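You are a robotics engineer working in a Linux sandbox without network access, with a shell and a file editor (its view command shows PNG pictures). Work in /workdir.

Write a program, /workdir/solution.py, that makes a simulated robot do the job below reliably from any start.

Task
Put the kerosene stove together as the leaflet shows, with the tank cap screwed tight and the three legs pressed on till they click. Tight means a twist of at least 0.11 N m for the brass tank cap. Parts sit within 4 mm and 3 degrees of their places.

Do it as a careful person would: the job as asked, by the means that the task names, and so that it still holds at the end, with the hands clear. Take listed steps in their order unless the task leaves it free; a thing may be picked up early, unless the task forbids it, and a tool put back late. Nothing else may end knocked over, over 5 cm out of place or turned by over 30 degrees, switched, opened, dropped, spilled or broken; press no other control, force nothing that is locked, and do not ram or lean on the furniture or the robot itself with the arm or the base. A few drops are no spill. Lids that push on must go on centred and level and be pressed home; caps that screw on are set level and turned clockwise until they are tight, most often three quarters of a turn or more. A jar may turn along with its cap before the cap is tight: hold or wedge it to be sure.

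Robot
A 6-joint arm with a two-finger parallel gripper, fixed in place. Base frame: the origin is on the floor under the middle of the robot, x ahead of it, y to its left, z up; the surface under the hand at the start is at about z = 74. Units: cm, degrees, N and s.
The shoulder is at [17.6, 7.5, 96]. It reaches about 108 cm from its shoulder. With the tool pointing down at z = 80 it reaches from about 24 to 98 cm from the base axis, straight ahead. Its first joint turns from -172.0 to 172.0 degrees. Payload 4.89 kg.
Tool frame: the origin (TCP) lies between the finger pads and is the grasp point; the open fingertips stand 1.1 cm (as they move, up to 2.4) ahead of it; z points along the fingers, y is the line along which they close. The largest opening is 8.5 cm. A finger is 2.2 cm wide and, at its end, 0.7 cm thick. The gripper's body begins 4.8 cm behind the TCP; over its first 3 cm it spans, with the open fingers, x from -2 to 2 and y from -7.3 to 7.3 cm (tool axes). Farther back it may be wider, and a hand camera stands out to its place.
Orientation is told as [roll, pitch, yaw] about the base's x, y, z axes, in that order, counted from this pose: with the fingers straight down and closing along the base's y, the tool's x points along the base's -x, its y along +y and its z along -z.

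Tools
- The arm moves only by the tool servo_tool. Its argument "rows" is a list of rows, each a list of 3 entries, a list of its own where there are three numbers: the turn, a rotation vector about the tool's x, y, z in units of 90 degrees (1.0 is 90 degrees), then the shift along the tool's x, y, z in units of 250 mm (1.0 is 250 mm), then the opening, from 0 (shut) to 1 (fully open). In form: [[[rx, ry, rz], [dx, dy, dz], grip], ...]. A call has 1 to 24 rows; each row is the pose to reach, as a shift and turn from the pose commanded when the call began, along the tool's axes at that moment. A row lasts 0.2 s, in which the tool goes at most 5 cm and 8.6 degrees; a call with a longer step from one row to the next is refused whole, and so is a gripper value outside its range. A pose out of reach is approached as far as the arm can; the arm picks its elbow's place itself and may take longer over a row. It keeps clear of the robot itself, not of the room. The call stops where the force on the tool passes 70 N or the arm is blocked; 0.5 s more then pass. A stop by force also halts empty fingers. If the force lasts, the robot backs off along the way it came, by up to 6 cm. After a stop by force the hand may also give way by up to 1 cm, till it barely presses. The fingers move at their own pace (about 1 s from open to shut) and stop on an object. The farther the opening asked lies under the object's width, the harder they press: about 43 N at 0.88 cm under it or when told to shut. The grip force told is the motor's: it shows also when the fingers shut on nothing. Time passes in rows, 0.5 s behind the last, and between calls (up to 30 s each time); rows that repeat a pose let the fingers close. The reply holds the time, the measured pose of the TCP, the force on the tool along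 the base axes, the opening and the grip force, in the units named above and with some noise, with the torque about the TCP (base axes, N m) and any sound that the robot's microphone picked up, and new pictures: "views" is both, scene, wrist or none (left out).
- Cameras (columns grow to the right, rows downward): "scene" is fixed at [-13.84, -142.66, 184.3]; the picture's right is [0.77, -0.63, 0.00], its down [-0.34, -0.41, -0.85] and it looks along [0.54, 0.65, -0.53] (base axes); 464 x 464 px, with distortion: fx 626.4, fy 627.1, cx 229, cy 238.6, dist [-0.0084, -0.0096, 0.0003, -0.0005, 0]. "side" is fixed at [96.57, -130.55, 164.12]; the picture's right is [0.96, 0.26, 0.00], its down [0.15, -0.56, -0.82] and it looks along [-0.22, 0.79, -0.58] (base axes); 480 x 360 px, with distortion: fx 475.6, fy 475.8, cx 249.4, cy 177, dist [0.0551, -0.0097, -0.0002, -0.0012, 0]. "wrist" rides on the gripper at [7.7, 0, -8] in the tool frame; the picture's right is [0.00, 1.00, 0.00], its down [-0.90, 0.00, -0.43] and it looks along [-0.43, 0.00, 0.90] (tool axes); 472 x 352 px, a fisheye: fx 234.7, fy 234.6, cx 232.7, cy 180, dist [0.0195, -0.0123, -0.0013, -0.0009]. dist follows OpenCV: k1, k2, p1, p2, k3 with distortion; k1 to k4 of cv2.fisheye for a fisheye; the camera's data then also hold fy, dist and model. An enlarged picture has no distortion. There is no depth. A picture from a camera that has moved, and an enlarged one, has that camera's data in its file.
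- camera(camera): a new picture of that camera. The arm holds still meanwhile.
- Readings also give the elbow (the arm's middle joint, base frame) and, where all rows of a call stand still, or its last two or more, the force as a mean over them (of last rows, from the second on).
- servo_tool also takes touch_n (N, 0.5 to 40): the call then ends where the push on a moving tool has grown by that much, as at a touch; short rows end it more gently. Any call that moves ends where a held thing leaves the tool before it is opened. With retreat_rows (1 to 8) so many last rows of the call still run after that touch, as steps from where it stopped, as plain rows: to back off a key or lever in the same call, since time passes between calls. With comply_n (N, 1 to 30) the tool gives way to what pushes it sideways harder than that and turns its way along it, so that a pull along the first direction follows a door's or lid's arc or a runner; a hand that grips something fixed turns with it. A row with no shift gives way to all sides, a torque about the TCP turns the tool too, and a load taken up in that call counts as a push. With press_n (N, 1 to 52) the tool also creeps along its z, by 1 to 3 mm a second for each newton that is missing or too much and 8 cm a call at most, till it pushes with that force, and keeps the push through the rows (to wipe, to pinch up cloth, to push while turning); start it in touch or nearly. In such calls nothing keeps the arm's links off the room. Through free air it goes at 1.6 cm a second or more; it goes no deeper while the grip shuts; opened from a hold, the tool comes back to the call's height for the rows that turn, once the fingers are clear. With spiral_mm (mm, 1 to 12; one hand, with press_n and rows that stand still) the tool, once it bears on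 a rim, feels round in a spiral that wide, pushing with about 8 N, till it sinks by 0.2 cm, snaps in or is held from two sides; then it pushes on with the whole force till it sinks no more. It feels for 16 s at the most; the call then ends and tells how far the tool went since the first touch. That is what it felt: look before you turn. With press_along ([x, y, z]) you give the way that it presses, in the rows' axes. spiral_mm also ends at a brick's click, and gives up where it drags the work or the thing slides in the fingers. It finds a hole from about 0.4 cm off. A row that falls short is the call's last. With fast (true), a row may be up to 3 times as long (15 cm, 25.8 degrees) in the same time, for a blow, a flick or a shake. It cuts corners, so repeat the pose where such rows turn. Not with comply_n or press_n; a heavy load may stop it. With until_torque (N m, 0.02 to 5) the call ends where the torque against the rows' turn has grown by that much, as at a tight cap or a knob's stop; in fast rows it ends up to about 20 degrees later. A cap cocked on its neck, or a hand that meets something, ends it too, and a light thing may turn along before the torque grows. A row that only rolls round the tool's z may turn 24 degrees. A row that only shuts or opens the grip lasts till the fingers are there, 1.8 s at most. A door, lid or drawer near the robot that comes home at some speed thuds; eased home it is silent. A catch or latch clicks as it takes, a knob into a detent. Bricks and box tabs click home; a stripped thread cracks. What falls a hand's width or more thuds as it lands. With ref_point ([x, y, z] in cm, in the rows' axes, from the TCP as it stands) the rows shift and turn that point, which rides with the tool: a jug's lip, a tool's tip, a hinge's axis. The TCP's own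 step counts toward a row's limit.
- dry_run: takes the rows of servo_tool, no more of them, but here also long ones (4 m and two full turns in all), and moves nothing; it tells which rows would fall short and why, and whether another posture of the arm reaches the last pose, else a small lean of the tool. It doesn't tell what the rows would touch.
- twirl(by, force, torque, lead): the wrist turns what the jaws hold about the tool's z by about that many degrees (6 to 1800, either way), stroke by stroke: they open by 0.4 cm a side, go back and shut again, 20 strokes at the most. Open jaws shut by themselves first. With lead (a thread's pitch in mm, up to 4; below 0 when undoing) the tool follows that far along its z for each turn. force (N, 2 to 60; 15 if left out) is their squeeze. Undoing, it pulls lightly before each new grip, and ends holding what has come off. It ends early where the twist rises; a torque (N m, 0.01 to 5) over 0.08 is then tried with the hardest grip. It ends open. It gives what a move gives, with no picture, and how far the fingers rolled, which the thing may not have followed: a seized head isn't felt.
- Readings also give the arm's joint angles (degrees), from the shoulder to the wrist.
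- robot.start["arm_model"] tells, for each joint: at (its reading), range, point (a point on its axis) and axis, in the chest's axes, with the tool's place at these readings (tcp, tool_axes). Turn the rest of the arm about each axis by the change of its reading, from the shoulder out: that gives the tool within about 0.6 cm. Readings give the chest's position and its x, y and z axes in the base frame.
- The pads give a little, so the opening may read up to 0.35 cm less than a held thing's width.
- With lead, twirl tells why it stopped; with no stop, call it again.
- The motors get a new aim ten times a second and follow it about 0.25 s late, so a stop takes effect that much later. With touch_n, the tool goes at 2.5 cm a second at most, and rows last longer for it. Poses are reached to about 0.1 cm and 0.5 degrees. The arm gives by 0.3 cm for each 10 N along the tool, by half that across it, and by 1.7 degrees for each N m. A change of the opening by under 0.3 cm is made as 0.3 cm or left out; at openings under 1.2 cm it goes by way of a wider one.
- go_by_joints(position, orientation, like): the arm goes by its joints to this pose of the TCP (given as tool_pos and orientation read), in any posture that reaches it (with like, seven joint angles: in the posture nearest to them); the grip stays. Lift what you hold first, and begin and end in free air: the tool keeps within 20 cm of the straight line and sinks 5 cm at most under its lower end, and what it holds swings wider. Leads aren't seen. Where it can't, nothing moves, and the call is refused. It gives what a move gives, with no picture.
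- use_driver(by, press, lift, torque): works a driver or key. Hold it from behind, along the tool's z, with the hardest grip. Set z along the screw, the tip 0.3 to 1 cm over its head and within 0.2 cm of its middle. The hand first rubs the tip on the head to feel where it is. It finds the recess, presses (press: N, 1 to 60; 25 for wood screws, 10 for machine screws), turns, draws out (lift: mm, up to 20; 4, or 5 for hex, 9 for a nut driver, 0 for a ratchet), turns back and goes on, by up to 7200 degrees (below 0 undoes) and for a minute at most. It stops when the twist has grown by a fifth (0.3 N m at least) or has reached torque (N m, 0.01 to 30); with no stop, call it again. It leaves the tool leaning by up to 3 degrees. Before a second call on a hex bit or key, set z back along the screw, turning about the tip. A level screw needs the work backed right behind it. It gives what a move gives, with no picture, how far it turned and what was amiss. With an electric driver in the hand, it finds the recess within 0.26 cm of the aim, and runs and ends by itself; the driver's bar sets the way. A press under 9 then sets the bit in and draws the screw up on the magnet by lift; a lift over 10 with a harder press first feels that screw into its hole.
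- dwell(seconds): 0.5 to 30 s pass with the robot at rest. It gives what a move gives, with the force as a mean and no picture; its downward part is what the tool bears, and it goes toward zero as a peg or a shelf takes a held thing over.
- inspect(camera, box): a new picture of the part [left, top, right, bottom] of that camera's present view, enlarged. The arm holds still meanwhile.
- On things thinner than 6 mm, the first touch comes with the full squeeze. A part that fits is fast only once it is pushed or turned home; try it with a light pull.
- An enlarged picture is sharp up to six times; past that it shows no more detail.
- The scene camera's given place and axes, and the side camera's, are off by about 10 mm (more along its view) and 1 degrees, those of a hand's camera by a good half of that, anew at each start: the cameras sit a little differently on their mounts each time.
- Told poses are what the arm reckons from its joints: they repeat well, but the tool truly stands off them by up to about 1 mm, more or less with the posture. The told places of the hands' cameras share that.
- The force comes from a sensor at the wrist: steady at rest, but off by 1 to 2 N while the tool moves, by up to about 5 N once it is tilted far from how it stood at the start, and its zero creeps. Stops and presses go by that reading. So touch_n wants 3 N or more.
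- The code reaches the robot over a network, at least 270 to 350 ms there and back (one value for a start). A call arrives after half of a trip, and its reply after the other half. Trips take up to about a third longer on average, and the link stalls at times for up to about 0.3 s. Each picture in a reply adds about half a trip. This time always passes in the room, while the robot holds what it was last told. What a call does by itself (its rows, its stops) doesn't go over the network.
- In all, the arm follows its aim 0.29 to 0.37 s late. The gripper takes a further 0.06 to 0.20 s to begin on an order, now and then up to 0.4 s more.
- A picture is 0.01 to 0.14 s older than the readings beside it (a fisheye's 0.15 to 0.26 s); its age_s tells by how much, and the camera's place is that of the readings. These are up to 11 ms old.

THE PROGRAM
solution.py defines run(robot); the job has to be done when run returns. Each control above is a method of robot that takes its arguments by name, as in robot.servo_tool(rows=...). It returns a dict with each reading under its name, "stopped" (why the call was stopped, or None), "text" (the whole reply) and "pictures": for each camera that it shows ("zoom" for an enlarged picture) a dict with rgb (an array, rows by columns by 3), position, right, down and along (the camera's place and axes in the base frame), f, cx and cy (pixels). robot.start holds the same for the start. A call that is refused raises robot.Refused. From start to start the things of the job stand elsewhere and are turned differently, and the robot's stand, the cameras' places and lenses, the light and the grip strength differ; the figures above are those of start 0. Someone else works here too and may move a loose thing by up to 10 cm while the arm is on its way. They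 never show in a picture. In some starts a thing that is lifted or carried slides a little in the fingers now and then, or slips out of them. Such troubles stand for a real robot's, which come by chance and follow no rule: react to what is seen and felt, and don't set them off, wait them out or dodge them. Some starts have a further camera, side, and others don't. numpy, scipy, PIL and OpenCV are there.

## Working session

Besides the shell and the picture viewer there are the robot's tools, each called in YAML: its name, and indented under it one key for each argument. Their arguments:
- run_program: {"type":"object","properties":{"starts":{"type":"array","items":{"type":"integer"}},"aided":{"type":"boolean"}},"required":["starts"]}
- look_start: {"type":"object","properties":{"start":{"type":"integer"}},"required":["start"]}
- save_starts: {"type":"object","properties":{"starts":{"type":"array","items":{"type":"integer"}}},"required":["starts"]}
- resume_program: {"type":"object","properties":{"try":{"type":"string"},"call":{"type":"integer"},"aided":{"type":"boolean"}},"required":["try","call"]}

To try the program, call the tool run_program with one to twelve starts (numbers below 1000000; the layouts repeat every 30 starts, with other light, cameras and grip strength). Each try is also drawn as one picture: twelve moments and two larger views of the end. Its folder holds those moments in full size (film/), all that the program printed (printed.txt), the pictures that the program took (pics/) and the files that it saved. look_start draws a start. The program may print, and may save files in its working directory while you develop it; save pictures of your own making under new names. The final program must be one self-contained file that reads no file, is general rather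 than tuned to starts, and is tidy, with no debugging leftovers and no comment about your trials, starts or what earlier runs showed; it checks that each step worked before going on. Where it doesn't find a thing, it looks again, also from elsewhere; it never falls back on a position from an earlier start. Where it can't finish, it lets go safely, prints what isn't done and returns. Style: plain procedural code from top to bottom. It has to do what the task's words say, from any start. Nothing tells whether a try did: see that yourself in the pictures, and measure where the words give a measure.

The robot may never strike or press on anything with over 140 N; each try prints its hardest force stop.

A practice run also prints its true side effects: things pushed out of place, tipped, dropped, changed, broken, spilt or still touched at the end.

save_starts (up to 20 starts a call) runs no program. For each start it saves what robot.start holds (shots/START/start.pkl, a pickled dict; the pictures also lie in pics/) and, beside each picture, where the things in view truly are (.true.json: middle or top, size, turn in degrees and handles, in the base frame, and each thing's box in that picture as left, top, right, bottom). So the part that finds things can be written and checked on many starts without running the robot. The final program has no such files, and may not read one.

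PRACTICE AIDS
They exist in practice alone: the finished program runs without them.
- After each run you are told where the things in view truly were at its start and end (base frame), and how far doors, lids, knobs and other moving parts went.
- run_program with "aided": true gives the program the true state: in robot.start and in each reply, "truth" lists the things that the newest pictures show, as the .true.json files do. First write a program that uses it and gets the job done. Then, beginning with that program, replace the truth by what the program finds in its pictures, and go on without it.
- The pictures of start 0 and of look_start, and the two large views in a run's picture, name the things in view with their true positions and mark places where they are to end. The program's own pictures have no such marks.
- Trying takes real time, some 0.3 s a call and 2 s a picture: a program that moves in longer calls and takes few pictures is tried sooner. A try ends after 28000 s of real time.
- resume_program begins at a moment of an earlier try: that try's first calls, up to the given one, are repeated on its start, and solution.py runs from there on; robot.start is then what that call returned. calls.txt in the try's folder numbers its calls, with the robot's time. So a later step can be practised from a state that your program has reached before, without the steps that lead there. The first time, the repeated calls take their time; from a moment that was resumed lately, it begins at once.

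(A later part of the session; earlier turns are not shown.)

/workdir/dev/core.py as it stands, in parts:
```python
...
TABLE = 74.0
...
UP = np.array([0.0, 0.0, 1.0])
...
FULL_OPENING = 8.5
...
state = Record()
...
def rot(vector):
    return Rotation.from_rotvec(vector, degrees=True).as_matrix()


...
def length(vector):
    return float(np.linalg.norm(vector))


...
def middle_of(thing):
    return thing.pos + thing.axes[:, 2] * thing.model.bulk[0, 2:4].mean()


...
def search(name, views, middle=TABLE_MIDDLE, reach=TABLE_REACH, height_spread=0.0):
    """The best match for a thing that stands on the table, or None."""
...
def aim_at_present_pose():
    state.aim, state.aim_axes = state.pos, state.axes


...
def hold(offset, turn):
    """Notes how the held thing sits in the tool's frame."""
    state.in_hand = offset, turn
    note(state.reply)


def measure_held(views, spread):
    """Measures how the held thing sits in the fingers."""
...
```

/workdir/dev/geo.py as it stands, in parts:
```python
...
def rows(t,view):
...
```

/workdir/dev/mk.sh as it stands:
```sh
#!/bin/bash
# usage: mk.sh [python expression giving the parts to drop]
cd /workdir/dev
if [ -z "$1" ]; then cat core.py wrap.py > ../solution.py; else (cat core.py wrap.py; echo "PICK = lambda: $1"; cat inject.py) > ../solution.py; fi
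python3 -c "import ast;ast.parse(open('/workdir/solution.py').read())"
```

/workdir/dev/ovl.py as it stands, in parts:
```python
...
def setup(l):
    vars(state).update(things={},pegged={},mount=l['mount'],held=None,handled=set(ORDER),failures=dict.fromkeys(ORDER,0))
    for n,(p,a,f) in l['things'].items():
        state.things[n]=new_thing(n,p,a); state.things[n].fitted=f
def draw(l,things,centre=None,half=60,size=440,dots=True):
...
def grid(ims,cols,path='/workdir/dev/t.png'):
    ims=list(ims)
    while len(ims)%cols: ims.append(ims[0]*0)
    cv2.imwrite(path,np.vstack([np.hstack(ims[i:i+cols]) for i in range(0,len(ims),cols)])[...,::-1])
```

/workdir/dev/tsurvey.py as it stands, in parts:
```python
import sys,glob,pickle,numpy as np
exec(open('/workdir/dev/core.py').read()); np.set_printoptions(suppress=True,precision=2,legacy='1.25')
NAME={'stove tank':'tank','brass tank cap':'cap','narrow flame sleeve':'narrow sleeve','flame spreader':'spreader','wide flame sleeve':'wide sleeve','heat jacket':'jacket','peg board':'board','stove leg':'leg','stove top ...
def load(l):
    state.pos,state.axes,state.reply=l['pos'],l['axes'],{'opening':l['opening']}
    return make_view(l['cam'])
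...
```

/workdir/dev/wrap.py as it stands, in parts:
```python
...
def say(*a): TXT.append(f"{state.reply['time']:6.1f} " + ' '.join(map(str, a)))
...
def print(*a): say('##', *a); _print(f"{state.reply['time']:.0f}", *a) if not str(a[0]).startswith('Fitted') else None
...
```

run_program:
  starts: [60,61,62,63,64,65,66,67,68,69,70,71]

```text
start 60: the program ran to its end; ended at 699 s after 302 calls; force stops 0; side effects: none; picture: runs/027_start60/film.png
truly, at the start (base frame, cm): stove tank middle [75.0, -5.0, 79.1], turned -90.0 degrees; narrow flame sleeve middle [60.5, -24.9, 77.3], turned -99.0 degrees; wide flame sleeve middle [73.7, -56.8, 78.1], turned 2.0 degrees; heat jacket middle [95.1, -54.8, 78.9], turned 40.0 degrees; flame spreader middle [52.2, -8.7, 75.1], turned -94.0 degrees; stove top ring middle [83.4, 25.6, 74.8], turned -71.0 degrees; pan support middle [83.3, -29.6, 75.6], turned -50.0 degrees; brass tank cap middle [52.5, -0.1, 74.7], turned 138.0 degrees; stove leg middle [63.4, 24.2, 82.6], turned -113.0 degrees; stove leg middle [61.1, 18.8, 82.6], turned -113.0 degrees; stove leg middle [58.8, 13.5, 82.6], turned -113.0 degrees; peg board middle [61.1, 18.8, 75.4], turned -113.0 degrees
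truly, at the end (base frame, cm): stove tank middle [75.2, -5.3, 79.1], turned -92.0 degrees; narrow flame sleeve middle [75.3, -5.3, 86.7], turned -69.0 degrees; wide flame sleeve middle [75.3, -5.3, 87.5], turned 47.0 degrees; heat jacket middle [75.4, -5.2, 88.3], turned 160.0 degrees; flame spreader middle [75.3, -5.3, 90.5], turned -60.0 degrees; stove top ring middle [75.2, -5.3, 93.1], turned -93.0 degrees; pan support middle [75.3, -5.3, 94.1], turned -3.0 degrees; brass tank cap middle [64.9, -6.7, 81.2], turned -159.0 degrees; stove leg middle [69.5, -14.4, 86.2], turned -70.0 degrees; stove leg middle [70.2, 4.3, 86.2], turned 144.0 degrees; stove leg middle [86.0, -5.7, 86.2], turned -110.0 degrees; stove leaflet middle [104.9, -5.0, 87.3], turned -90.0 degrees; peg board middle [61.1, 18.9, 75.4], turned -113.0 degrees
258 Again: the spreader is no longer where it was seen.
696 The stove is put together.
cpu 47 pics 101

start 61: the program ran to its end; ended at 667 s after 290 calls; force stops 0; side effects: none; picture: runs/027_start61/film.png
truly, at the start (base frame, cm): stove tank middle [70.0, 0.0, 79.1], turned -90.0 degrees; narrow flame sleeve middle [54.9, -31.5, 77.3], turned -87.0 degrees; wide flame sleeve middle [50.2, -45.7, 78.1], turned 128.0 degrees; heat jacket middle [80.6, -49.4, 78.9], turned 155.0 degrees; flame spreader middle [48.6, -11.5, 75.1], turned -52.0 degrees; stove top ring middle [77.2, 31.3, 74.8], turned -76.0 degrees; pan support middle [79.0, -23.5, 75.6], turned -45.0 degrees; brass tank cap middle [55.2, 46.4, 74.7], turned 81.0 degrees; stove leg middle [52.9, 29.8, 82.6], turned -93.0 degrees; stove leg middle [52.6, 24.0, 82.6], turned -93.0 degrees; stove leg middle [52.2, 18.2, 82.6], turned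 -93.0 degrees; peg board middle [52.6, 24.0, 75.4], turned -93.0 degrees
truly, at the end (base frame, cm): stove tank middle [69.7, -0.7, 79.1], turned -96.0 degrees; narrow flame sleeve middle [69.8, -0.7, 86.7], turned -43.0 degrees; wide flame sleeve middle [69.8, -0.7, 87.5], turned -172.0 degrees; heat jacket middle [69.8, -0.7, 88.3], turned -160.0 degrees; flame spreader middle [69.8, -0.7, 90.5], turned -30.0 degrees; stove top ring middle [69.8, -0.8, 93.0], turned -96.0 degrees; pan support middle [69.7, -0.7, 94.1], turned -5.0 degrees; brass tank cap middle [59.4, -1.5, 81.2], turned 51.0 degrees; stove leg middle [63.4, -9.5, 86.2], turned -53.0 degrees; stove leg middle [65.3, 9.1, 86.2], turned 125.0 degrees; stove leg middle [80.5, -1.8, 86.2], turned -125.0 degrees; stove leaflet middle [100.6, -2.5, 87.3], turned -91.0 degrees
664 The stove is put together.
cpu 44 pics 96

start 62: the program ran to its end; ended at 611 s after 294 calls; force stops 0; side effects: none; picture: runs/027_start62/film.png
truly, at the start (base frame, cm): stove tank middle [75.0, -15.0, 79.1], turned -90.0 degrees; narrow flame sleeve middle [55.9, -38.9, 77.3], turned -143.0 degrees; wide flame sleeve middle [70.3, -59.4, 78.1], turned 152.0 degrees; heat jacket middle [92.0, -64.2, 78.9], turned 176.0 degrees; flame spreader middle [53.0, -15.5, 75.1], turned 10.0 degrees; stove top ring middle [82.6, 16.3, 74.8], turned -75.0 degrees; pan support middle [79.9, -37.9, 75.6], turned -67.0 degrees; brass tank cap middle [55.7, 13.7, 74.7], turned -110.0 degrees; stove leg middle [63.9, 16.7, 82.6], turned -88.0 degrees; stove leg middle [64.1, 10.9, 82.6], turned -88.0 degrees; stove leg middle [64.3, 5.1, 82.6], turned -88.0 degrees; peg board middle [64.1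, 10.9, 75.4], turned -88.0 degrees
truly, at the end (base frame, cm): stove tank middle [75.0, -15.0, 79.1], turned -90.0 degrees; narrow flame sleeve middle [75.0, -15.0, 86.7], turned -99.0 degrees; wide flame sleeve middle [75.1, -15.0, 87.5], turned -147.0 degrees; heat jacket middle [75.0, -14.9, 88.3], turned -58.0 degrees; flame spreader middle [74.9, -15.0, 90.5], turned 45.0 degrees; stove top ring middle [75.1, -15.0, 93.0], turned -90.0 degrees; pan support middle [75.1, -15.0, 94.1], turned -90.0 degrees; brass tank cap middle [64.8, -16.8, 81.2], turned -166.0 degrees; stove leg middle [69.6, -24.3, 86.2], turned -27.0 degrees; stove leg middle [69.6, -5.6, 86.2], turned -72.0 degrees; stove leg middle [85.8, -15.0, 86.2], turned 38.0 degrees; stove leaflet middle [106.1, -14.6, 87.3], turned -92.0 degrees; peg board middle [64.1, 10.9, 75.4], turned -88.0 degrees
608 The stove is put together.
cpu 51 pics 96

start 63: the program ran to its end; ended at 661 s after 290 calls; force stops 0; side effects: none; picture: runs/027_start63/film.png
truly, at the start (base frame, cm): stove tank middle [75.0, 0.0, 79.1], turned -90.0 degrees; narrow flame sleeve middle [66.5, -28.4, 77.3], turned -87.0 degrees; wide flame sleeve middle [55.4, -45.2, 78.1], turned 29.0 degrees; heat jacket middle [83.6, -47.3, 78.9], turned 173.0 degrees; flame spreader middle [47.0, -13.7, 75.1], turned 148.0 degrees; stove top ring middle [84.3, 32.1, 74.8], turned -83.0 degrees; pan support middle [83.2, -25.5, 75.6], turned 100.0 degrees; brass tank cap middle [61.2, 41.6, 74.7], turned -48.0 degrees; stove leg middle [52.0, 28.2, 82.6], turned -73.0 degrees; stove leg middle [53.7, 22.6, 82.6], turned -73.0 degrees; stove leg middle [55.4, 17.1, 82.6], turned -73.0 degrees
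truly, at the end (base frame, cm): stove tank middle [74.8, -0.5, 79.1], turned -91.0 degrees; narrow flame sleeve middle [74.9, -0.5, 86.7], turned -58.0 degrees; wide flame sleeve middle [74.7, -0.5, 87.5], turned 91.0 degrees; heat jacket middle [74.9, -0.4, 88.3], turned -129.0 degrees; flame spreader middle [74.8, -0.5, 90.5], turned 180.0 degrees; stove top ring middle [74.8, -0.4, 93.0], turned -91.0 degrees; pan support middle [74.8, -0.5, 94.1], turned 179.0 degrees; brass tank cap middle [64.5, -2.1, 81.2], turned -73.0 degrees; stove leg middle [69.3, -9.7, 86.2], turned -28.0 degrees; stove leg middle [69.5, 9.0, 86.2], turned -74.0 degrees; stove leg middle [85.6, -0.6, 86.2], turned 36.0 degrees; stove leaflet middle [106.0, -1.5, 87.3], turned -88.0 degrees
659 The stove is put together.
cpu 47 pics 96

start 64: the program ran to its end; ended at 643 s after 304 calls; force stops 0; side effects: none; picture: runs/027_start64/film.png
truly, at the start (base frame, cm): stove tank middle [70.0, -5.0, 79.1], turned -90.0 degrees; narrow flame sleeve middle [54.6, -31.6, 77.3], turned -8.0 degrees; wide flame sleeve middle [62.0, -53.9, 78.1], turned -160.0 degrees; heat jacket middle [79.1, -51.6, 78.9], turned -108.0 degrees; flame spreader middle [45.8, -4.7, 75.1], turned 34.0 degrees; stove top ring middle [80.7, 27.3, 74.8], turned -80.0 degrees; pan support middle [79.0, -28.5, 75.6], turned -45.0 degrees; brass tank cap middle [52.2, 46.0, 74.7], turned 73.0 degrees; stove leg middle [59.1, 25.3, 82.6], turned -93.0 degrees; stove leg middle [58.8, 19.6, 82.6], turned -93.0 degrees; stove leg middle [58.5, 13.8, 82.6], turned -93.0 degrees
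truly, at the end (base frame, cm): stove tank middle [70.1, -5.8, 79.1], turned -94.0 degrees; narrow flame sleeve middle [70.1, -5.8, 86.7], turned 37.0 degrees; wide flame sleeve middle [70.2, -5.7, 87.5], turned -101.0 degrees; heat jacket middle [70.1, -5.8, 88.3], turned -64.0 degrees; flame spreader middle [70.1, -5.9, 90.5], turned 45.0 degrees; stove top ring middle [70.1, -5.8, 93.0], turned -95.0 degrees; pan support middle [70.2, -5.9, 94.1], turned -4.0 degrees; brass tank cap middle [59.8, -6.8, 81.2], turned 36.0 degrees; stove leg middle [64.0, -14.7, 86.2], turned -52.0 degrees; stove leg middle [65.4, 4.0, 86.2], turned 127.0 degrees; stove leg middle [80.9, -6.6, 86.2], turned -123.0 degrees; stove leaflet middle [101.3, -11.1, 87.3], turned -91.0 degrees; peg board middle [58.8, 19.6, 75.4], turned -93.0 degrees
86 Again: the cap is no longer where it was seen.
640 The stove is put together.
cpu 46 pics 99

start 65: the program ran to its end; ended at 629 s after 293 calls; force stops 0; side effects: none; picture: runs/027_start65/film.png
truly, at the start (base frame, cm): stove tank middle [75.0, 0.0, 79.1], turned -90.0 degrees; narrow flame sleeve middle [64.9, -29.0, 77.3], turned -92.0 degrees; wide flame sleeve middle [57.3, -43.3, 78.1], turned 81.0 degrees; heat jacket middle [99.6, -48.2, 78.9], turned -32.0 degrees; flame spreader middle [63.6, -18.2, 75.1], turned -92.0 degrees; stove top ring middle [83.7, 33.5, 74.8], turned -68.0 degrees; pan support middle [84.0, -23.5, 75.6], turned -45.0 degrees; brass tank cap middle [63.2, 41.3, 74.7], turned 81.0 degrees; stove leg middle [62.4, 28.7, 82.6], turned -125.0 degrees; stove leg middle [59.1, 24.0, 82.6], turned -125.0 degrees; stove leg middle [55.8, 19.2, 82.6], turned -125.0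 degrees
truly, at the end (base frame, cm): stove tank middle [74.9, -0.5, 79.1], turned -94.0 degrees; narrow flame sleeve middle [74.9, -0.6, 86.7], turned -45.0 degrees; wide flame sleeve middle [75.0, -0.5, 87.5], turned 128.0 degrees; heat jacket middle [74.9, -0.5, 88.3], turned 85.0 degrees; flame spreader middle [74.8, -0.6, 90.5], turned -60.0 degrees; stove top ring middle [74.8, -0.5, 93.0], turned -95.0 degrees; pan support middle [74.9, -0.6, 94.1], turned -4.0 degrees; brass tank cap middle [64.5, -1.5, 81.2], turned 51.0 degrees; stove leg middle [68.8, -9.4, 86.2], turned -84.0 degrees; stove leg middle [70.2, 9.3, 86.2], turned 123.0 degrees; stove leg middle [85.7, -1.3, 86.2], turned -125.0 degrees; stove leaflet middle [104.6, 12.2, 87.3], turned -99.0 degrees; peg board middle [59.1, 24.0, 75.4], turned -125.0 degrees
626 The stove is put together.
cpu 45 pics 96

start 66: the program ran to its end; ended at 646 s after 295 calls; force stops 0; side effects: none; picture: runs/027_start66/film.png
truly, at the start (base frame, cm): stove tank middle [65.0, -5.0, 79.1], turned -90.0 degrees; narrow flame sleeve middle [45.4, -38.5, 77.3], turned -148.0 degrees; wide flame sleeve middle [49.7, -55.3, 78.1], turned 26.0 degrees; heat jacket middle [74.1, -56.3, 78.9], turned 65.0 degrees; flame spreader middle [52.8, -24.0, 75.1], turned -73.0 degrees; stove top ring middle [70.0, 26.6, 74.8], turned -79.0 degrees; pan support middle [74.0, -28.5, 75.6], turned -45.0 degrees; brass tank cap middle [67.1, 47.2, 74.7], turned 102.0 degrees; stove leg middle [47.5, 25.7, 82.6], turned -93.0 degrees; stove leg middle [47.2, 19.9, 82.6], turned -93.0 degrees; stove leg middle [46.9, 14.1, 82.6], turned -93.0 degrees
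truly, at the end (base frame, cm): stove tank middle [65.0, -5.0, 79.1], turned -91.0 degrees; narrow flame sleeve middle [65.0, -5.0, 86.7], turned -88.0 degrees; wide flame sleeve middle [65.0, -5.0, 87.5], turned 85.0 degrees; heat jacket middle [65.0, -5.0, 88.3], turned 111.0 degrees; flame spreader middle [65.0, -4.9, 90.5], turned -29.0 degrees; stove top ring middle [65.0, -5.1, 93.0], turned -91.0 degrees; pan support middle [65.0, -5.0, 94.1], turned -1.0 degrees; brass tank cap middle [54.7, -6.6, 81.2], turned 75.0 degrees; stove leg middle [59.4, -14.3, 86.2], turned -49.0 degrees; stove leg middle [59.7, 4.4, 86.2], turned 130.0 degrees; stove leg middle [75.8, -5.2, 86.2], turned -119.0 degrees; stove leaflet middle [94.9, -5.0, 87.3], turned -90.0 degrees
643 The stove is put together.
cpu 47 pics 96

start 67: the program ran to its end; ended at 651 s after 289 calls; force stops 0; side effects: none; picture: runs/027_start67/film.png
truly, at the start (base frame, cm): stove tank middle [65.0, -10.0, 79.1], turned -90.0 degrees; narrow flame sleeve middle [50.2, -40.3, 77.3], turned -92.0 degrees; wide flame sleeve middle [52.6, -58.5, 78.1], turned -146.0 degrees; heat jacket middle [78.8, -60.3, 78.9], turned 30.0 degrees; flame spreader middle [46.8, -29.2, 75.1], turned 108.0 degrees; stove top ring middle [68.8, 20.8, 74.8], turned -74.0 degrees; pan support middle [74.0, -33.5, 75.6], turned -45.0 degrees; brass tank cap middle [48.5, 37.6, 74.7], turned 157.0 degrees; stove leg middle [41.7, 20.7, 82.6], turned -76.0 degrees; stove leg middle [43.1, 15.1, 82.6], turned -76.0 degrees; stove leg middle [44.5, 9.5, 82.6], turned -76.0 degrees; peg board middle [43.1, 15.1, 75.4], turned -76.0 degrees
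truly, at the end (base frame, cm): stove tank middle [65.1, -10.1, 79.1], turned -90.0 degrees; narrow flame sleeve middle [65.0, -10.1, 86.7], turned -32.0 degrees; wide flame sleeve middle [65.2, -10.0, 87.5], turned -83.0 degrees; heat jacket middle [65.1, -10.0, 88.3], turned 135.0 degrees; flame spreader middle [65.0, -10.1, 90.5], turned 150.0 degrees; stove top ring middle [65.1, -10.1, 93.0], turned -89.0 degrees; pan support middle [65.1, -10.1, 94.1], turned -90.0 degrees; brass tank cap middle [54.8, -11.9, 81.2], turned 132.0 degrees; stove leg middle [59.7, -19.4, 86.2], turned -31.0 degrees; stove leg middle [59.6, -0.7, 86.2], turned -76.0 degrees; stove leg middle [75.9, -10.0, 86.2], turned 36.0 degrees; stove leaflet middle [95.8, -8.9, 87.3], turned -91.0 degrees
648 The stove is put together.
cpu 48 pics 96

start 68: the program ran to its end; ended at 665 s after 301 calls; force stops 0; side effects: none; picture: runs/027_start68/film.png
truly, at the start (base frame, cm): stove tank middle [70.0, -5.0, 79.1], turned -90.0 degrees; narrow flame sleeve middle [59.2, -26.5, 77.3], turned -87.0 degrees; wide flame sleeve middle [66.5, -50.6, 78.1], turned 68.0 degrees; heat jacket middle [88.4, -52.9, 78.9], turned 144.0 degrees; flame spreader middle [41.4, -21.3, 75.1], turned 81.0 degrees; stove top ring middle [76.1, 25.2, 74.8], turned -87.0 degrees; pan support middle [79.0, -28.5, 75.6], turned -45.0 degrees; brass tank cap middle [37.7, 14.2, 74.7], turned 97.0 degrees; stove leg middle [59.5, 28.3, 82.6], turned -90.0 degrees; stove leg middle [59.5, 22.5, 82.6], turned -90.0 degrees; stove leg middle [59.5, 16.7, 82.6], turned -90.0 degrees
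truly, at the end (base frame, cm): stove tank middle [70.1, -5.4, 79.1], turned -92.0 degrees; narrow flame sleeve middle [70.1, -5.4, 86.7], turned -43.0 degrees; wide flame sleeve middle [70.2, -5.4, 87.5], turned 112.0 degrees; heat jacket middle [70.0, -5.4, 88.3], turned -93.0 degrees; flame spreader middle [70.1, -5.4, 90.5], turned 120.0 degrees; stove top ring middle [70.1, -5.3, 93.0], turned -92.0 degrees; pan support middle [70.2, -5.3, 94.1], turned -2.0 degrees; brass tank cap middle [59.7, -6.7, 81.2], turned 57.0 degrees; stove leg middle [64.3, -14.5, 86.2], turned -47.0 degrees; stove leg middle [65.0, 4.2, 86.2], turned 132.0 degrees; stove leg middle [80.8, -5.8, 86.2], turned -118.0 degrees; stove leaflet middle [101.0, -5.0, 87.3], turned -90.0 degrees; peg board middle [59.5, 22.5, 75.4], turned -90.0 degrees
570 Again: the top ring is no longer where it was seen.
663 The stove is put together.
cpu 48 pics 98

start 69: the program ran to its end; ended at 638 s after 270 calls; force stops 0; side effects: none; picture: runs/027_start69/film.png
truly, at the start (base frame, cm): stove tank middle [70.0, -5.0, 79.1], turned -90.0 degrees; narrow flame sleeve middle [60.3, -34.3, 77.3], turned -89.0 degrees; wide flame sleeve middle [46.6, -35.9, 78.1], turned 3.0 degrees; heat jacket middle [76.2, -51.4, 78.9], turned -97.0 degrees; flame spreader middle [51.6, -16.5, 75.1], turned -99.0 degrees; stove top ring middle [80.4, 26.1, 74.8], turned -76.0 degrees; pan support middle [79.0, -28.5, 75.6], turned -45.0 degrees; brass tank cap middle [50.3, 24.6, 74.7], turned -105.0 degrees; stove leg middle [58.6, 27.2, 82.6], turned -88.0 degrees; stove leg middle [58.8, 21.4, 82.6], turned -88.0 degrees; stove leg middle [59.0, 15.6, 82.6], turned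 -88.0 degrees; peg board middle [58.8, 21.4, 75.4], turned -88.0 degrees
truly, at the end (base frame, cm): stove tank middle [70.1, -5.5, 79.1], turned -93.0 degrees; narrow flame sleeve middle [70.0, -5.5, 86.7], turned -45.0 degrees; wide flame sleeve middle [70.0, -5.6, 87.5], turned 64.0 degrees; heat jacket middle [70.1, -5.5, 88.3], turned -51.0 degrees; flame spreader middle [69.9, -5.5, 90.5], turned -61.0 degrees; stove top ring middle [80.4, 26.1, 74.8], turned -76.0 degrees; pan support middle [79.0, -28.5, 75.6], turned -45.0 degrees; brass tank cap middle [59.8, -6.8, 81.2], turned -162.0 degrees; stove leg middle [58.6, 27.2, 82.6], turned -88.0 degrees; stove leg middle [52.5, 3.6, 74.9], turned -108.0 degrees; stove leg middle [80.9, -6.1, 86.2], turned -116.0 degrees; peg board middle [58.8, 21.4, 75.4], turned -88.0 degrees
456 Again: the leg 2 does not sit square in the fingers.
632 Stopped: the leg 2 is not to be found. Not done: leg 2, leg 3, top ring, pan support
cpu 110 pics 102

start 70: the program ran to its end; ended at 663 s after 300 calls; force stops 0; side effects: none; picture: runs/027_start70/film.png
truly, at the start (base frame, cm): stove tank middle [70.0, 5.0, 79.1], turned -90.0 degrees; narrow flame sleeve middle [52.5, -24.0, 77.3], turned 175.0 degrees; wide flame sleeve middle [57.4, -43.3, 78.1], turned -149.0 degrees; heat jacket middle [89.1, -44.5, 78.9], turned -94.0 degrees; flame spreader middle [43.0, 0.9, 75.1], turned -87.0 degrees; stove top ring middle [78.0, 34.0, 74.8], turned -70.0 degrees; pan support middle [76.7, -19.6, 75.6], turned -46.0 degrees; brass tank cap middle [62.4, 53.7, 74.7], turned 62.0 degrees; stove leg middle [49.8, 31.0, 82.6], turned -121.0 degrees; stove leg middle [46.8, 26.1,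 82.6], turned -121.0 degrees; stove leg middle [43.8, 21.1, 82.6], turned -121.0 degrees; peg board middle [46.8, 26.1, 75.4], turned -121.0 degrees
truly, at the end (base frame, cm): stove tank middle [70.1, 4.8, 79.1], turned -90.0 degrees; narrow flame sleeve middle [70.0, 4.8, 86.7], turned -139.0 degrees; wide flame sleeve middle [70.1, 4.8, 87.5], turned -104.0 degrees; heat jacket middle [70.1, 4.7, 88.3], turned -3.0 degrees; flame spreader middle [70.0, 4.8, 90.5], turned -75.0 degrees; stove top ring middle [70.1, 4.8, 93.1], turned -89.0 degrees; pan support middle [70.1, 4.7, 94.1], turned -89.0 degrees; brass tank cap middle [59.8, 3.0, 81.2], turned 40.0 degrees; stove leg middle [64.7, -4.5, 86.2], turned -92.0 degrees; stove leg middle [64.6, 14.2, 86.2], turned 133.0 degrees; stove leg middle [80.9, 4.9, 86.2], turned -116.0 degrees; stove leaflet middle [100.7, 7.7, 87.3], turned -91.0 degrees
660 The stove is put together.
cpu 44 pics 97

start 71: the program ran to its end; ended at 655 s after 294 calls; force stops 0; side effects: none; picture: runs/027_start71/film.png
truly, at the start (base frame, cm): stove tank middle [70.0, -10.0, 79.1], turned -90.0 degrees; narrow flame sleeve middle [49.4, -9.9, 77.3], turned -155.0 degrees; wide flame sleeve middle [53.6, -47.8, 78.1], turned 81.0 degrees; heat jacket middle [74.0, -58.1, 78.9], turned 151.0 degrees; flame spreader middle [49.4, -24.6, 75.1], turned 50.0 degrees; stove top ring middle [73.6, 31.8, 74.8], turned -81.0 degrees; pan support middle [79.0, -33.5, 75.6], turned -45.0 degrees; brass tank cap middle [47.7, 34.5, 74.7], turned 178.0 degrees; stove leg middle [52.0, 17.9, 82.6], turned -119.0 degrees; stove leg middle [49.1, 12.9, 82.6], turned -119.0 degrees; stove leg middle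 [46.3, 7.8, 82.6], turned -119.0 degrees; peg board middle [49.1, 12.9, 75.4], turned -119.0 degrees
truly, at the end (base frame, cm): stove tank middle [70.2, -9.8, 79.1], turned -92.0 degrees; narrow flame sleeve middle [70.3, -9.9, 86.7], turned -121.0 degrees; wide flame sleeve middle [70.3, -9.9, 87.5], turned 141.0 degrees; heat jacket middle [70.3, -9.8, 88.3], turned -148.0 degrees; flame spreader middle [70.3, -9.8, 90.5], turned 92.0 degrees; stove top ring middle [70.2, -9.8, 93.0], turned -92.0 degrees; pan support middle [70.3, -9.7, 94.1], turned -2.0 degrees; brass tank cap middle [59.9, -11.3, 81.2], turned 150.0 degrees; stove leg middle [64.5, -19.0, 86.2], turned -76.0 degrees; stove leg middle [65.1, -0.3, 86.2], turned 133.0 degrees; stove leg middle [81.0, -10.2, 86.2], turned -116.0 degrees; stove leaflet middle [101.3, -10.7, 87.3], turned -91.0 degrees
652 The stove is put together.
cpu 47 pics 97
```

```bash
cd /workdir/runs; sed -n '/Fitted the leg 1/,$p' 027_start69/trace.txt | grep -v "fit best_fit\|fit is_in_place" | cut -c1-200 | awk '!(/measure_held/ && n++>8 && n<28)' | head -70
```

```text
 413.8 ## Fitted the leg 1.
 417.6   fit search board+2 v[59] s=0.54 pos=[58.87 21.5  74.  ] d=[0.   0.01 0.  ] tilt=0.0 yaw=92.3  
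 417.6 search ['board', '', '', ''] -> board
 417.6 choose_grasp ['leg 2'] -> (array([ 0.  ,  0.  , 11.08]), array([75.,  0., -0.,  0.]), 4.0, 0)
 424.9   fit confirm leg 2+0 v[60] s=0.53 pos=[58.8  21.46 75.4 ] d=[-0.07 -0.04  0.  ] tilt=0.0 yaw=0.0  
 428.7   fit confirm leg 2+0 v[61] s=0.53 pos=[58.81 21.44 75.4 ] d=[ 0.01 -0.01  0.  ] tilt=0.0 yaw=0.0  
 431.3   move set_opening p=[58.72, 21.46, 86.48] o=[0.0, 0.1, 75.0] F=[0.6, 0.0, 0.4] w=1.68  None
 433.5   fit measure_held leg 2+0 v[62] s=0.41 pos=[58.74 21.41 78.43] d=[0.   0.02 0.  ] tilt=0.0 yaw=0.0  
 433.5   fit measure_held leg 2+0 v[62] s=0.41 pos=[58.74 21.42 78.41] d=[ 0.    0.03 -0.02] tilt=0.1 yaw=0.0  
 433.5   fit measure_held leg 2+0 v[62] s=0.32 pos=[58.74 21.34 76.04] d=[-0.   -0.04 -0.39] tilt=1.3 yaw=0.0  
 433.5   fit measure_held leg 2+0 v[62] s=0.29 pos=[58.42 20.27 77.85] d=[ 0.32  1.28 -0.91] tilt=9.8 yaw=-0.0  
 433.5   fit measure_held leg 2+0 v[62] s=0.26 pos=[58.23 19.66 77.11] d=[0.13 0.67 0.35] tilt=15.1 yaw=0.0  
 433.5   fit measure_held leg 2+0 v[62] s=0.28 pos=[58.97 22.57 77.45] d=[-0.41 -1.22 -1.31] tilt=8.8 yaw=-0.1  
 433.5   fit measure_held leg 2+0 v[62] s=0.29 pos=[59.06 22.73 76.51] d=[-0.32 -1.05 -0.25] tilt=10.2 yaw=-0.0  
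 433.5   fit measure_held leg 2+0 v[62] s=0.22 pos=[57.83 18.19 78.06] d=[ 0.32  1.43 -1.65] tilt=26.9 yaw=0.0  
 433.5   fit measure_held leg 2+0 v[62] s=0.23 pos=[57.82 18.13 76.75] d=[ 0.32  1.37 -0.96] tilt=28.1 yaw=0.0  
 439.7   carry [59. 21. 93.] [60. 19. 93.] [60. 17. 93.] [61. 15. 93.] [62. 13. 93.] [63. 11. 93.] [64.  9. 96.] [ 64.   6. 100.] [ 65.   4. 100.]
 439.7   fit measure_held leg 2+0 v[63] s=0.49 pos=[65.31  4.21 88.69] d=[0.01 0.05 0.12] tilt=0.9 yaw=-138.4  
 439.7   fit measure_held leg 2+0 v[63] s=0.50 pos=[65.3   4.22 88.74] d=[0.   0.06 0.17] tilt=1.0 yaw=-138.4  
 439.7   fit follow_stove tank+6 v[63] s=0.58 pos=[70.14 -5.44 74.  ] d=[-0.02 -0.02  0.  ] tilt=0.0 yaw=-3.5  
 447.2   fit measure_held leg 2+0 v[64] s=0.38 pos=[65.37  4.13 83.62] d=[ 0.07 -0.06 -0.05] tilt=0.2 yaw=-138.3  
 447.2   fit measure_held leg 2+0 v[64] s=0.39 pos=[65.38  4.1  83.54] d=[ 0.08 -0.09 -0.12] tilt=0.4 yaw=-138.3  
 447.2   fit measure_held leg 2+0 v[64] s=0.32 pos=[65.45  4.04 81.49] d=[ 0.15 -0.17 -0.17] tilt=0.9 yaw=-138.3  
 447.2   fit measure_held leg 2+0 v[64] s=0.25 pos=[64.57  5.75 83.03] d=[ 0.37 -0.62 -0.98] tilt=12.9 yaw=-138.2  
 447.2   fit measure_held leg 2+0 v[64] s=0.18 pos=[64.51  5.81 81.76] d=[ 0.31 -0.59 -0.24] tilt=13.7 yaw=-138.3  
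 447.2   fit measure_held leg 2+0 v[64] s=0.29 pos=[66.1   1.85 84.1 ] d=[-0.3  -0.16  0.13] tilt=14.2 yaw=-138.1  
 447.2   fit measure_held leg 2+0 v[64] s=0.36 pos=[65.93  2.84 81.71] d=[-0.47  0.82 -0.26] tilt=11.5 yaw=-138.3  
 447.2   fit measure_held leg 2+0 v[64] s=0.22 pos=[63.62  7.8  85.19] d=[ 0.44 -0.61  0.22] tilt=31.7 yaw=-138.2  
 447.2   fit measure_held leg 2+0 v[64] s=0.19 pos=[63.54  7.95 83.07] d=[ 0.36 -0.48  0.1 ] tilt=29.3 yaw=-138.0  
 447.2   fit measure_held leg 2+0 v[64] s=0.29 pos=[67.46 -0.82 85.19] d=[ 0.03 -0.77  0.3 ] tilt=31.0 yaw=-138.1  
 447.2   fit measure_held leg 2+0 v[64] s=0.12 pos=[67.41 -0.02 83.09] d=[-0.02  0.    0.2 ] tilt=30.8 yaw=-138.5  
 447.2   fit measure_held leg 2+0 v[64] s=0.13 pos=[62.61  9.79 85.54] d=[ 0.32 -0.35 -0.95] tilt=45.3 yaw=-137.9  
 447.2   fit measure_held leg 2+0 v[64] s=0.20 pos=[62.59  9.69 84.08] d=[ 0.29 -0.47 -0.41] tilt=45.0 yaw=-138.1  
 447.2   fit measure_held leg 2+0 v[64] s=0.22 pos=[67.74 -1.13 85.32] d=[-0.57  0.68 -1.06] tilt=42.3 yaw=-138.2  
 447.2   fit measure_held leg 2+0 v[64] s=0.30 pos=[68.23 -2.18 84.  ] d=[-0.08 -0.39 -0.38] tilt=45.0 yaw=-138.0  
 447.2   fit measure_held leg 2+0 v[64] s=0.13 pos=[61.48 11.52 88.09] d=[-0.14  0.05 -0.37] tilt=60.2 yaw=-138.4  
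 447.2   fit measure_held leg 2+0 v[64] s=0.15 pos=[61.72 11.33 85.78] d=[ 0.1  -0.15 -0.68] tilt=59.3 yaw=-138.2  
 447.2   fit measure_held leg 2+0 v[64] s=0.21 pos=[68.53 -2.76 85.75] d=[-0.45  0.41 -2.58] tilt=57.1 yaw=-137.9  
 447.2   fit measure_held leg 2+0 v[64] s=0.20 pos=[68.65 -2.89 85.26] d=[-0.33  0.26 -1.07] tilt=59.9 yaw=-137.9  
 447.2   fit measure_held leg 2+0 v[64] s=0.16 pos=[61.12 11.87 91.07] d=[-0.07 -0.41  0.32] tilt=76.6 yaw=-137.9  
 447.2   fit measure_held leg 2+0 v[64] s=0.14 pos=[61.32 12.07 88.11] d=[ 0.13 -0.24 -0.64] tilt=74.2 yaw=-138.0  
 447.2   fit measure_held leg 2+0 v[64] s=0.25 pos=[69.43 -4.66 90.94] d=[ 0.04 -0.63  0.34] tilt=75.3 yaw=-139.2  
 447.2   fit measure_held leg 2+0 v[64] s=0.21 pos=[69.08 -3.46 87.01] d=[-0.32  0.56 -1.59] tilt=73.9 yaw=-138.5  
 447.2   fit measure_held leg 2+0 v[64] s=0.13 pos=[61.28 12.07 91.32] d=[ 0.23 -0.47 -1.88] tilt=89.2 yaw=-137.9  
 447.2   fit measure_held leg 2+0 v[64] s=0.15 pos=[61.34 11.91 90.36] d=[ 0.3  -0.66 -0.84] tilt=88.4 yaw=-137.9  
 447.2   fit measure_held leg 2+0 v[64] s=0.19 pos=[69.37 -4.05 91.06] d=[-0.17  0.3  -1.98] tilt=92.9 yaw=-138.6  
 447.2   fit measure_held leg 2+0 v[64] s=0.19 pos=[69.36 -4.05 89.4 ] d=[-0.18  0.27 -1.64] tilt=88.5 yaw=-138.5  
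 447.2   fit follow_stove tank+6 v[64] s=0.59 pos=[70.17 -5.53 74.  ] d=[ 0.02 -0.09  0.  ] tilt=0.0 yaw=-3.5  
 447.2   fit measure_held leg 2+0 v[64, 65] s=0.41 pos=[65.4   4.1  83.55] d=[ 0.03 -0.03 -0.07] tilt=0.4 yaw=-138.3  
 447.2   fit line_up tank+6 v[65] s=0.54 pos=[70.21 -5.55 74.  ] d=[ 0.04 -0.02  0.  ] tilt=0.0 yaw=-3.5  
 455.8   move lower_till_touch p=[65.23, 4.09, 90.19] o=[0.3, 0.5, -63.3] F=[0.3, -0.3, 0.0] w=1.68  stopped in row 13: the force on the tool changed by as much 
 455.8   fit measure_held leg 2+0 v[66] s=0.29 pos=[65.3   4.23 79.29] d=[-0.07  0.11  0.17] tilt=0.2 yaw=-138.3  
 455.8   fit measure_held leg 2+0 v[66] s=0.34 pos=[65.59  3.62 79.37] d=[ 0.22 -0.5   0.25] tilt=3.2 yaw=-138.3  
 455.8   fit measure_held leg 2+0 v[66] s=0.30 pos=[65.78  3.44 76.78] d=[ 0.41 -0.7  -0.34] tilt=2.9 yaw=-138.3  
 455.8   fit measure_held leg 2+0 v[66] s=0.20 pos=[64.22  6.27 79.01] d=[-0.04 -0.07 -0.42] tilt=13.8 yaw=-138.3  
 455.8   fit measure_held leg 2+0 v[66] s=0.22 pos=[64.41  5.83 78.18] d=[ 0.16 -0.53  0.74] tilt=15.7 yaw=-138.3  
 455.8   fit measure_held leg 2+0 v[66] s=0.34 pos=[66.21  1.52 79.34] d=[-0.27 -0.39 -0.11] tilt=14.6 yaw=-138.1  
 455.8   fit measure_held leg 2+0 v[66] s=0.39 pos=[66.44  1.02 78.49] d=[-0.04 -0.91  1.03] tilt=17.6 yaw=-138.1  
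 455.8   fit measure_held leg 2+0 v[66] s=0.15 pos=[63.2   8.39 79.07] d=[-0.01 -0.01 -1.31] tilt=30.3 yaw=-138.3  
 455.8   fit measure_held leg 2+0 v[66] s=0.16 pos=[63.17  8.37 79.05] d=[-0.04 -0.05  0.67] tilt=30.3 yaw=-138.3  
 455.8   fit measure_held leg 2+0 v[66] s=0.24 pos=[67.58 -0.52 80.34] d=[ 0.07 -0.37 -0.09] tilt=30.2 yaw=-138.3  
 455.8   fit measure_held leg 2+0 v[66] s=0.09 pos=[67.55 -0.26 77.92] d=[ 0.03 -0.13 -0.5 ] tilt=30.2 yaw=-138.3  
 455.8   fit measure_held leg 2+0 v[66] s=0.10 pos=[62.65  9.48 81.4 ] d=[ 0.34 -0.7  -0.49] tilt=44.5 yaw=-138.3  
 455.8   fit measure_held leg 2+0 v[66] s=0.16 pos=[62.44  9.89 79.84] d=[ 0.13 -0.3  -0.05] tilt=44.3 yaw=-138.3  
 455.8   fit measure_held leg 2+0 v[66] s=0.26 pos=[67.98 -1.45 80.43] d=[-0.41  0.47 -1.52] tilt=42.5 yaw=-138.1  
 455.8   fit measure_held leg 2+0 v[66] s=0.26 pos=[68.4  -2.27 79.89] d=[ 0.   -0.37 -0.07] tilt=46.3 yaw=-138.2  
 455.8   fit measure_held leg 2+0 v[66] s=0.13 pos=[61.5  11.67 84.02] d=[-0.12  0.13  0.15] tilt=62.3 yaw=-138.1  
 455.8   fit measure_held leg 2+0 v[66] s=0.14 pos=[61.71 11.37 81.8 ] d=[ 0.1  -0.19 -0.06] tilt=58.8 yaw=-138.2  
 455.8   fit measure_held leg 2+0 v[66] s=0.20 pos=[68.92 -3.44 80.97] d=[-0.14 -0.17 -2.97] tilt=58.4 yaw=-137.9  
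 455.8   fit measure_held leg 2+0 v[66] s=0.22 pos=[68.9  -3.38 81.03] d=[-0.16 -0.13 -0.92] tilt=60.6 yaw=-137.8  
```

```bash
cd /workdir/dev; cat > v1.py <<'E'
exec(open('/workdir/dev/ovl.py').read())
L=pickle.load(open(f'/workdir/runs/{args[0]}/log.pkl','rb')); ims=[]
for i in eval(args[2]):
    l=L[i]; setup(l); t=state.things[args[1]]
    zoom=l['cam'].get('model')!='fisheye'
    ims.append(draw(l,[t],None if zoom else middle_of(t),int(args[3]) if len(args)>3 else 110,440,dots=len(args)<5))
grid(ims,3)
E
python3 v1.py 027_start69 "leg 2" "[61,62,63,64,65,66]"
```

```text
(no output)
```

View /workdir/dev/t.png

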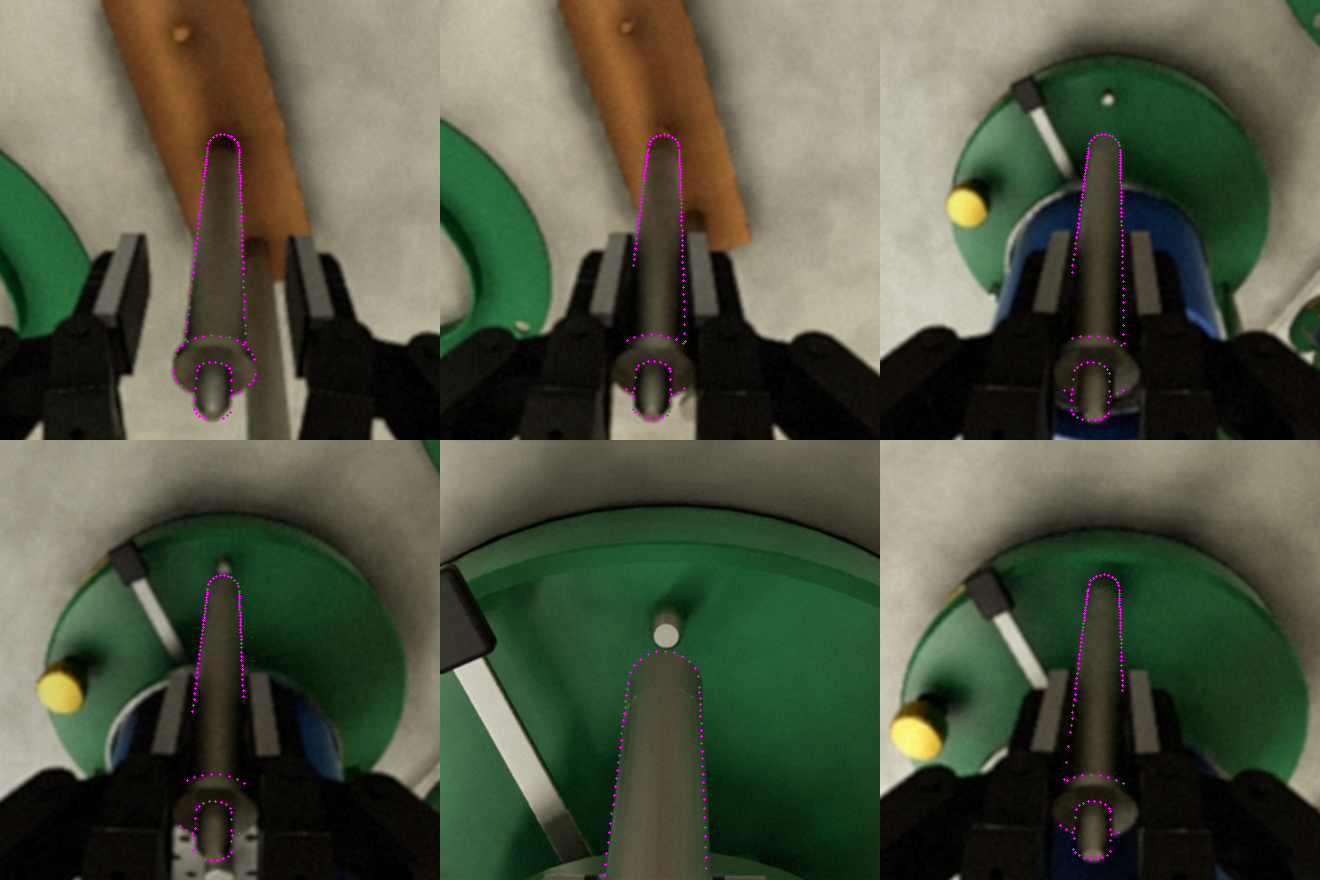

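```bash
cd /workdir/dev; cat > st1.py <<'E'
import re,glob,sys,collections,numpy as np
G=collections.defaultdict(list)
for f in sorted(sum((glob.glob(f'/workdir/runs/{r}_*/trace.txt') for r in sys.argv[1:]),[])):
    views=collections.OrderedDict()
    for l in open(f):
        m=re.search(r'fit measure_held (.*?)\+0 v\[(\d+)\] s=([\d.]+) .*d=\[(.*?)\] tilt=([\d.]+)',l)
        if m: views.setdefault((m[1],m[2]),[]).append((float(m[3]),np.array(m[4].split(),float),float(m[5])))
    for (n,v),r in views.items():
        G[n.rstrip(' 123')].append((f.split('/')[-2],v,r))
for k,g in G.items():
    near=np.array([r[0][0] for _,_,r in g]); far=np.array([r[1][0] for _,_,r in g])
    alt=np.array([max(x[0] for x in r[2:])-max(r[0][0],r[1][0]) for _,_,r in g if len(r)>3] or [0])
    print(f'{k:14} n={len(g)} near pct0/5/50 {np.percentile(near,[0,5,50]).round(2)} far-near>0.05: {(far>near+0.05).sum()} searched {sum(len(r)>3 for _,_,r in g)} alt gain max {alt.max():.2f}')
    for f,v,r in g:
        if r[1][0]>r[0][0]+0.045: print('      ',f,v,r[0],r[1])
E
python3 st1.py 025 026 027
```

```text
cap            n=79 near pct0/5/50 [0.48 0.5  0.58] far-near>0.05: 0 searched 0 alt gain max 0.00
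narrow sleeve  n=68 near pct0/5/50 [0.45 0.5  0.61] far-near>0.05: 0 searched 0 alt gain max 0.00
spreader       n=51 near pct0/5/50 [0.58 0.61 0.66] far-near>0.05: 0 searched 0 alt gain max 0.00
wide sleeve    n=68 near pct0/5/50 [0.52 0.54 0.62] far-near>0.05: 0 searched 0 alt gain max 0.00
jacket         n=68 near pct0/5/50 [0.62 0.63 0.72] far-near>0.05: 0 searched 0 alt gain max 0.00
leg            n=197 near pct0/5/50 [0.29 0.38 0.51] far-near>0.05: 6 searched 21 alt gain max 0.05
       027_start61 76 (0.45, array([-0.09, -0.15,  0.07]), 0.3) (0.51, array([0.31, 0.34, 0.09]), 2.7)
       027_start62 67 (0.3, array([-0.04,  0.05,  0.01]), 0.8) (0.38, array([ 0.25, -0.61, -0.04]), 2.9)
       027_start62 75 (0.38, array([-0.03, -0.18,  0.24]), 0.6) (0.47, array([0.35, 0.4 , 0.28]), 3.6)
       027_start67 66 (0.39, array([ 0.05, -0.04, -0.12]), 0.5) (0.44, array([ 0.4 , -0.56, -0.16]), 2.1)
       027_start68 75 (0.35, array([-0.08, -0.09,  0.21]), 0.6) (0.42, array([0.28, 0.45, 0.29]), 3.6)
       027_start69 66 (0.29, array([-0.07,  0.11,  0.17]), 0.2) (0.34, array([ 0.22, -0.5 ,  0.25]), 3.2)
       027_start70 67 (0.4, array([ 0.03, -0.16, -0.09]), 0.1) (0.45, array([ 0.25, -0.54, -0.09]), 1.9)
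       027_start70 71 (0.5, array([ 0.05,  0.09, -0.11]), 0.3) (0.55, array([ 0.48,  0.32, -0.06]), 2.5)
       027_start70 75 (0.44, array([ 0.03, -0.03, -0.07]), 0.5) (0.51, array([ 0.33,  0.44, -0.05]), 2.0)
top ring       n=46 near pct0/5/50 [0.37 0.58 0.64] far-near>0.05: 0 searched 0 alt gain max 0.00
pan support    n=53 near pct0/5/50 [0.48 0.51 0.64] far-near>0.05: 0 searched 0 alt gain max 0.00
```

```bash
cd /workdir/dev; cat > ed.py <<'E'
class Ed:
    def __init__(s,p='/workdir/dev/core.py'): s.p=p; s.s=open(p).read()
    def __call__(s,a,b):
        assert s.s.count(a)==1,(s.s.count(a),a)
        s.s=s.s.replace(a,b)
    def between(s,a,b,new):
        i=s.s.index(a); j=s.s.index(b,i); s.s=s.s[:i]+new+s.s[j:]
    def save(s): open(s.p,'w').write(s.s)
E
python3 - <<'E'
from ed import Ed
e=Ed()
e.between("    guesses = [(0, 0, near), (0, 0, far), (0, 2, far)]","        if index and best > 0.42:",'''    guesses = [(0, 0, near), (0, 0, far)]
    if thing.kind != 'leg':
        guesses += [(swing, slide, far) for swing in sorted(range(-90, 91, 15), key=abs) for slide in (0, 2)]
    best, best_hold = 0.05 if thing.kind == 'leg' else 0.15, None
    for index, (swing, slide, spread) in enumerate(guesses):
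        hold((1.5 + slide) * UP + rot([0, swing, 0]) @ (offset - 1.5 * UP), rot([0, swing, 0]) @ turn)
        found = measure_held([view], spread)
        if found > max(best + 0.1, 0.4 * (index > 1)):
            best, best_hold = found, state.in_hand
''')
e.save()
E
cat > inject.py <<'E'

# ======== DROP INJECTION
RNG = np.random.default_rng()
PLAN = {n: RNG.uniform(0.1, 1.0) for n in PICK()}
_follow2 = follow
def follow(stations, **k):
    if sys._getframe(1).f_code.co_name == 'carry': say('  carry', *[np.round(x, 0) for x in stations[::5, :3]])
    if sys._getframe(1).f_code.co_name == 'carry' and sys._getframe(2).f_code.co_name == 'set_on_seat' and state.held.name in PLAN:
        thing = state.held; f = PLAN.pop(thing.name); robot = state.robot; w = state.reply['opening']
        class Slip:
            def servo_tool(self, rows, **o):
                n = max(3, int(f * len(rows))); rows = rows[:n]
                for r in rows[-3:]: r[2] = min(1, (w + 0.8) / FULL_OPENING)
                r = dict(robot.servo_tool(rows=rows + rows[-1:] * 2, **o)); r['stopped'] = 'the held thing left the tool (injected)'
                return r
        state.robot = Slip()
        try: _follow2(stations, **k)
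        finally:
            state.robot = robot; aim_at_present_pose()
            print(f'INJECT {thing.name} f={f:.2f} height {thing.pos[2] - TABLE:.1f} from tank {length((thing.pos - state.things["tank"].pos)[:2]):.1f}')
    return _follow2(stations, **k)
E
./mk.sh "RNG.choice([n for n in ORDER if n not in LEGS], 2, replace=False)"
```

```text
(no output)
```

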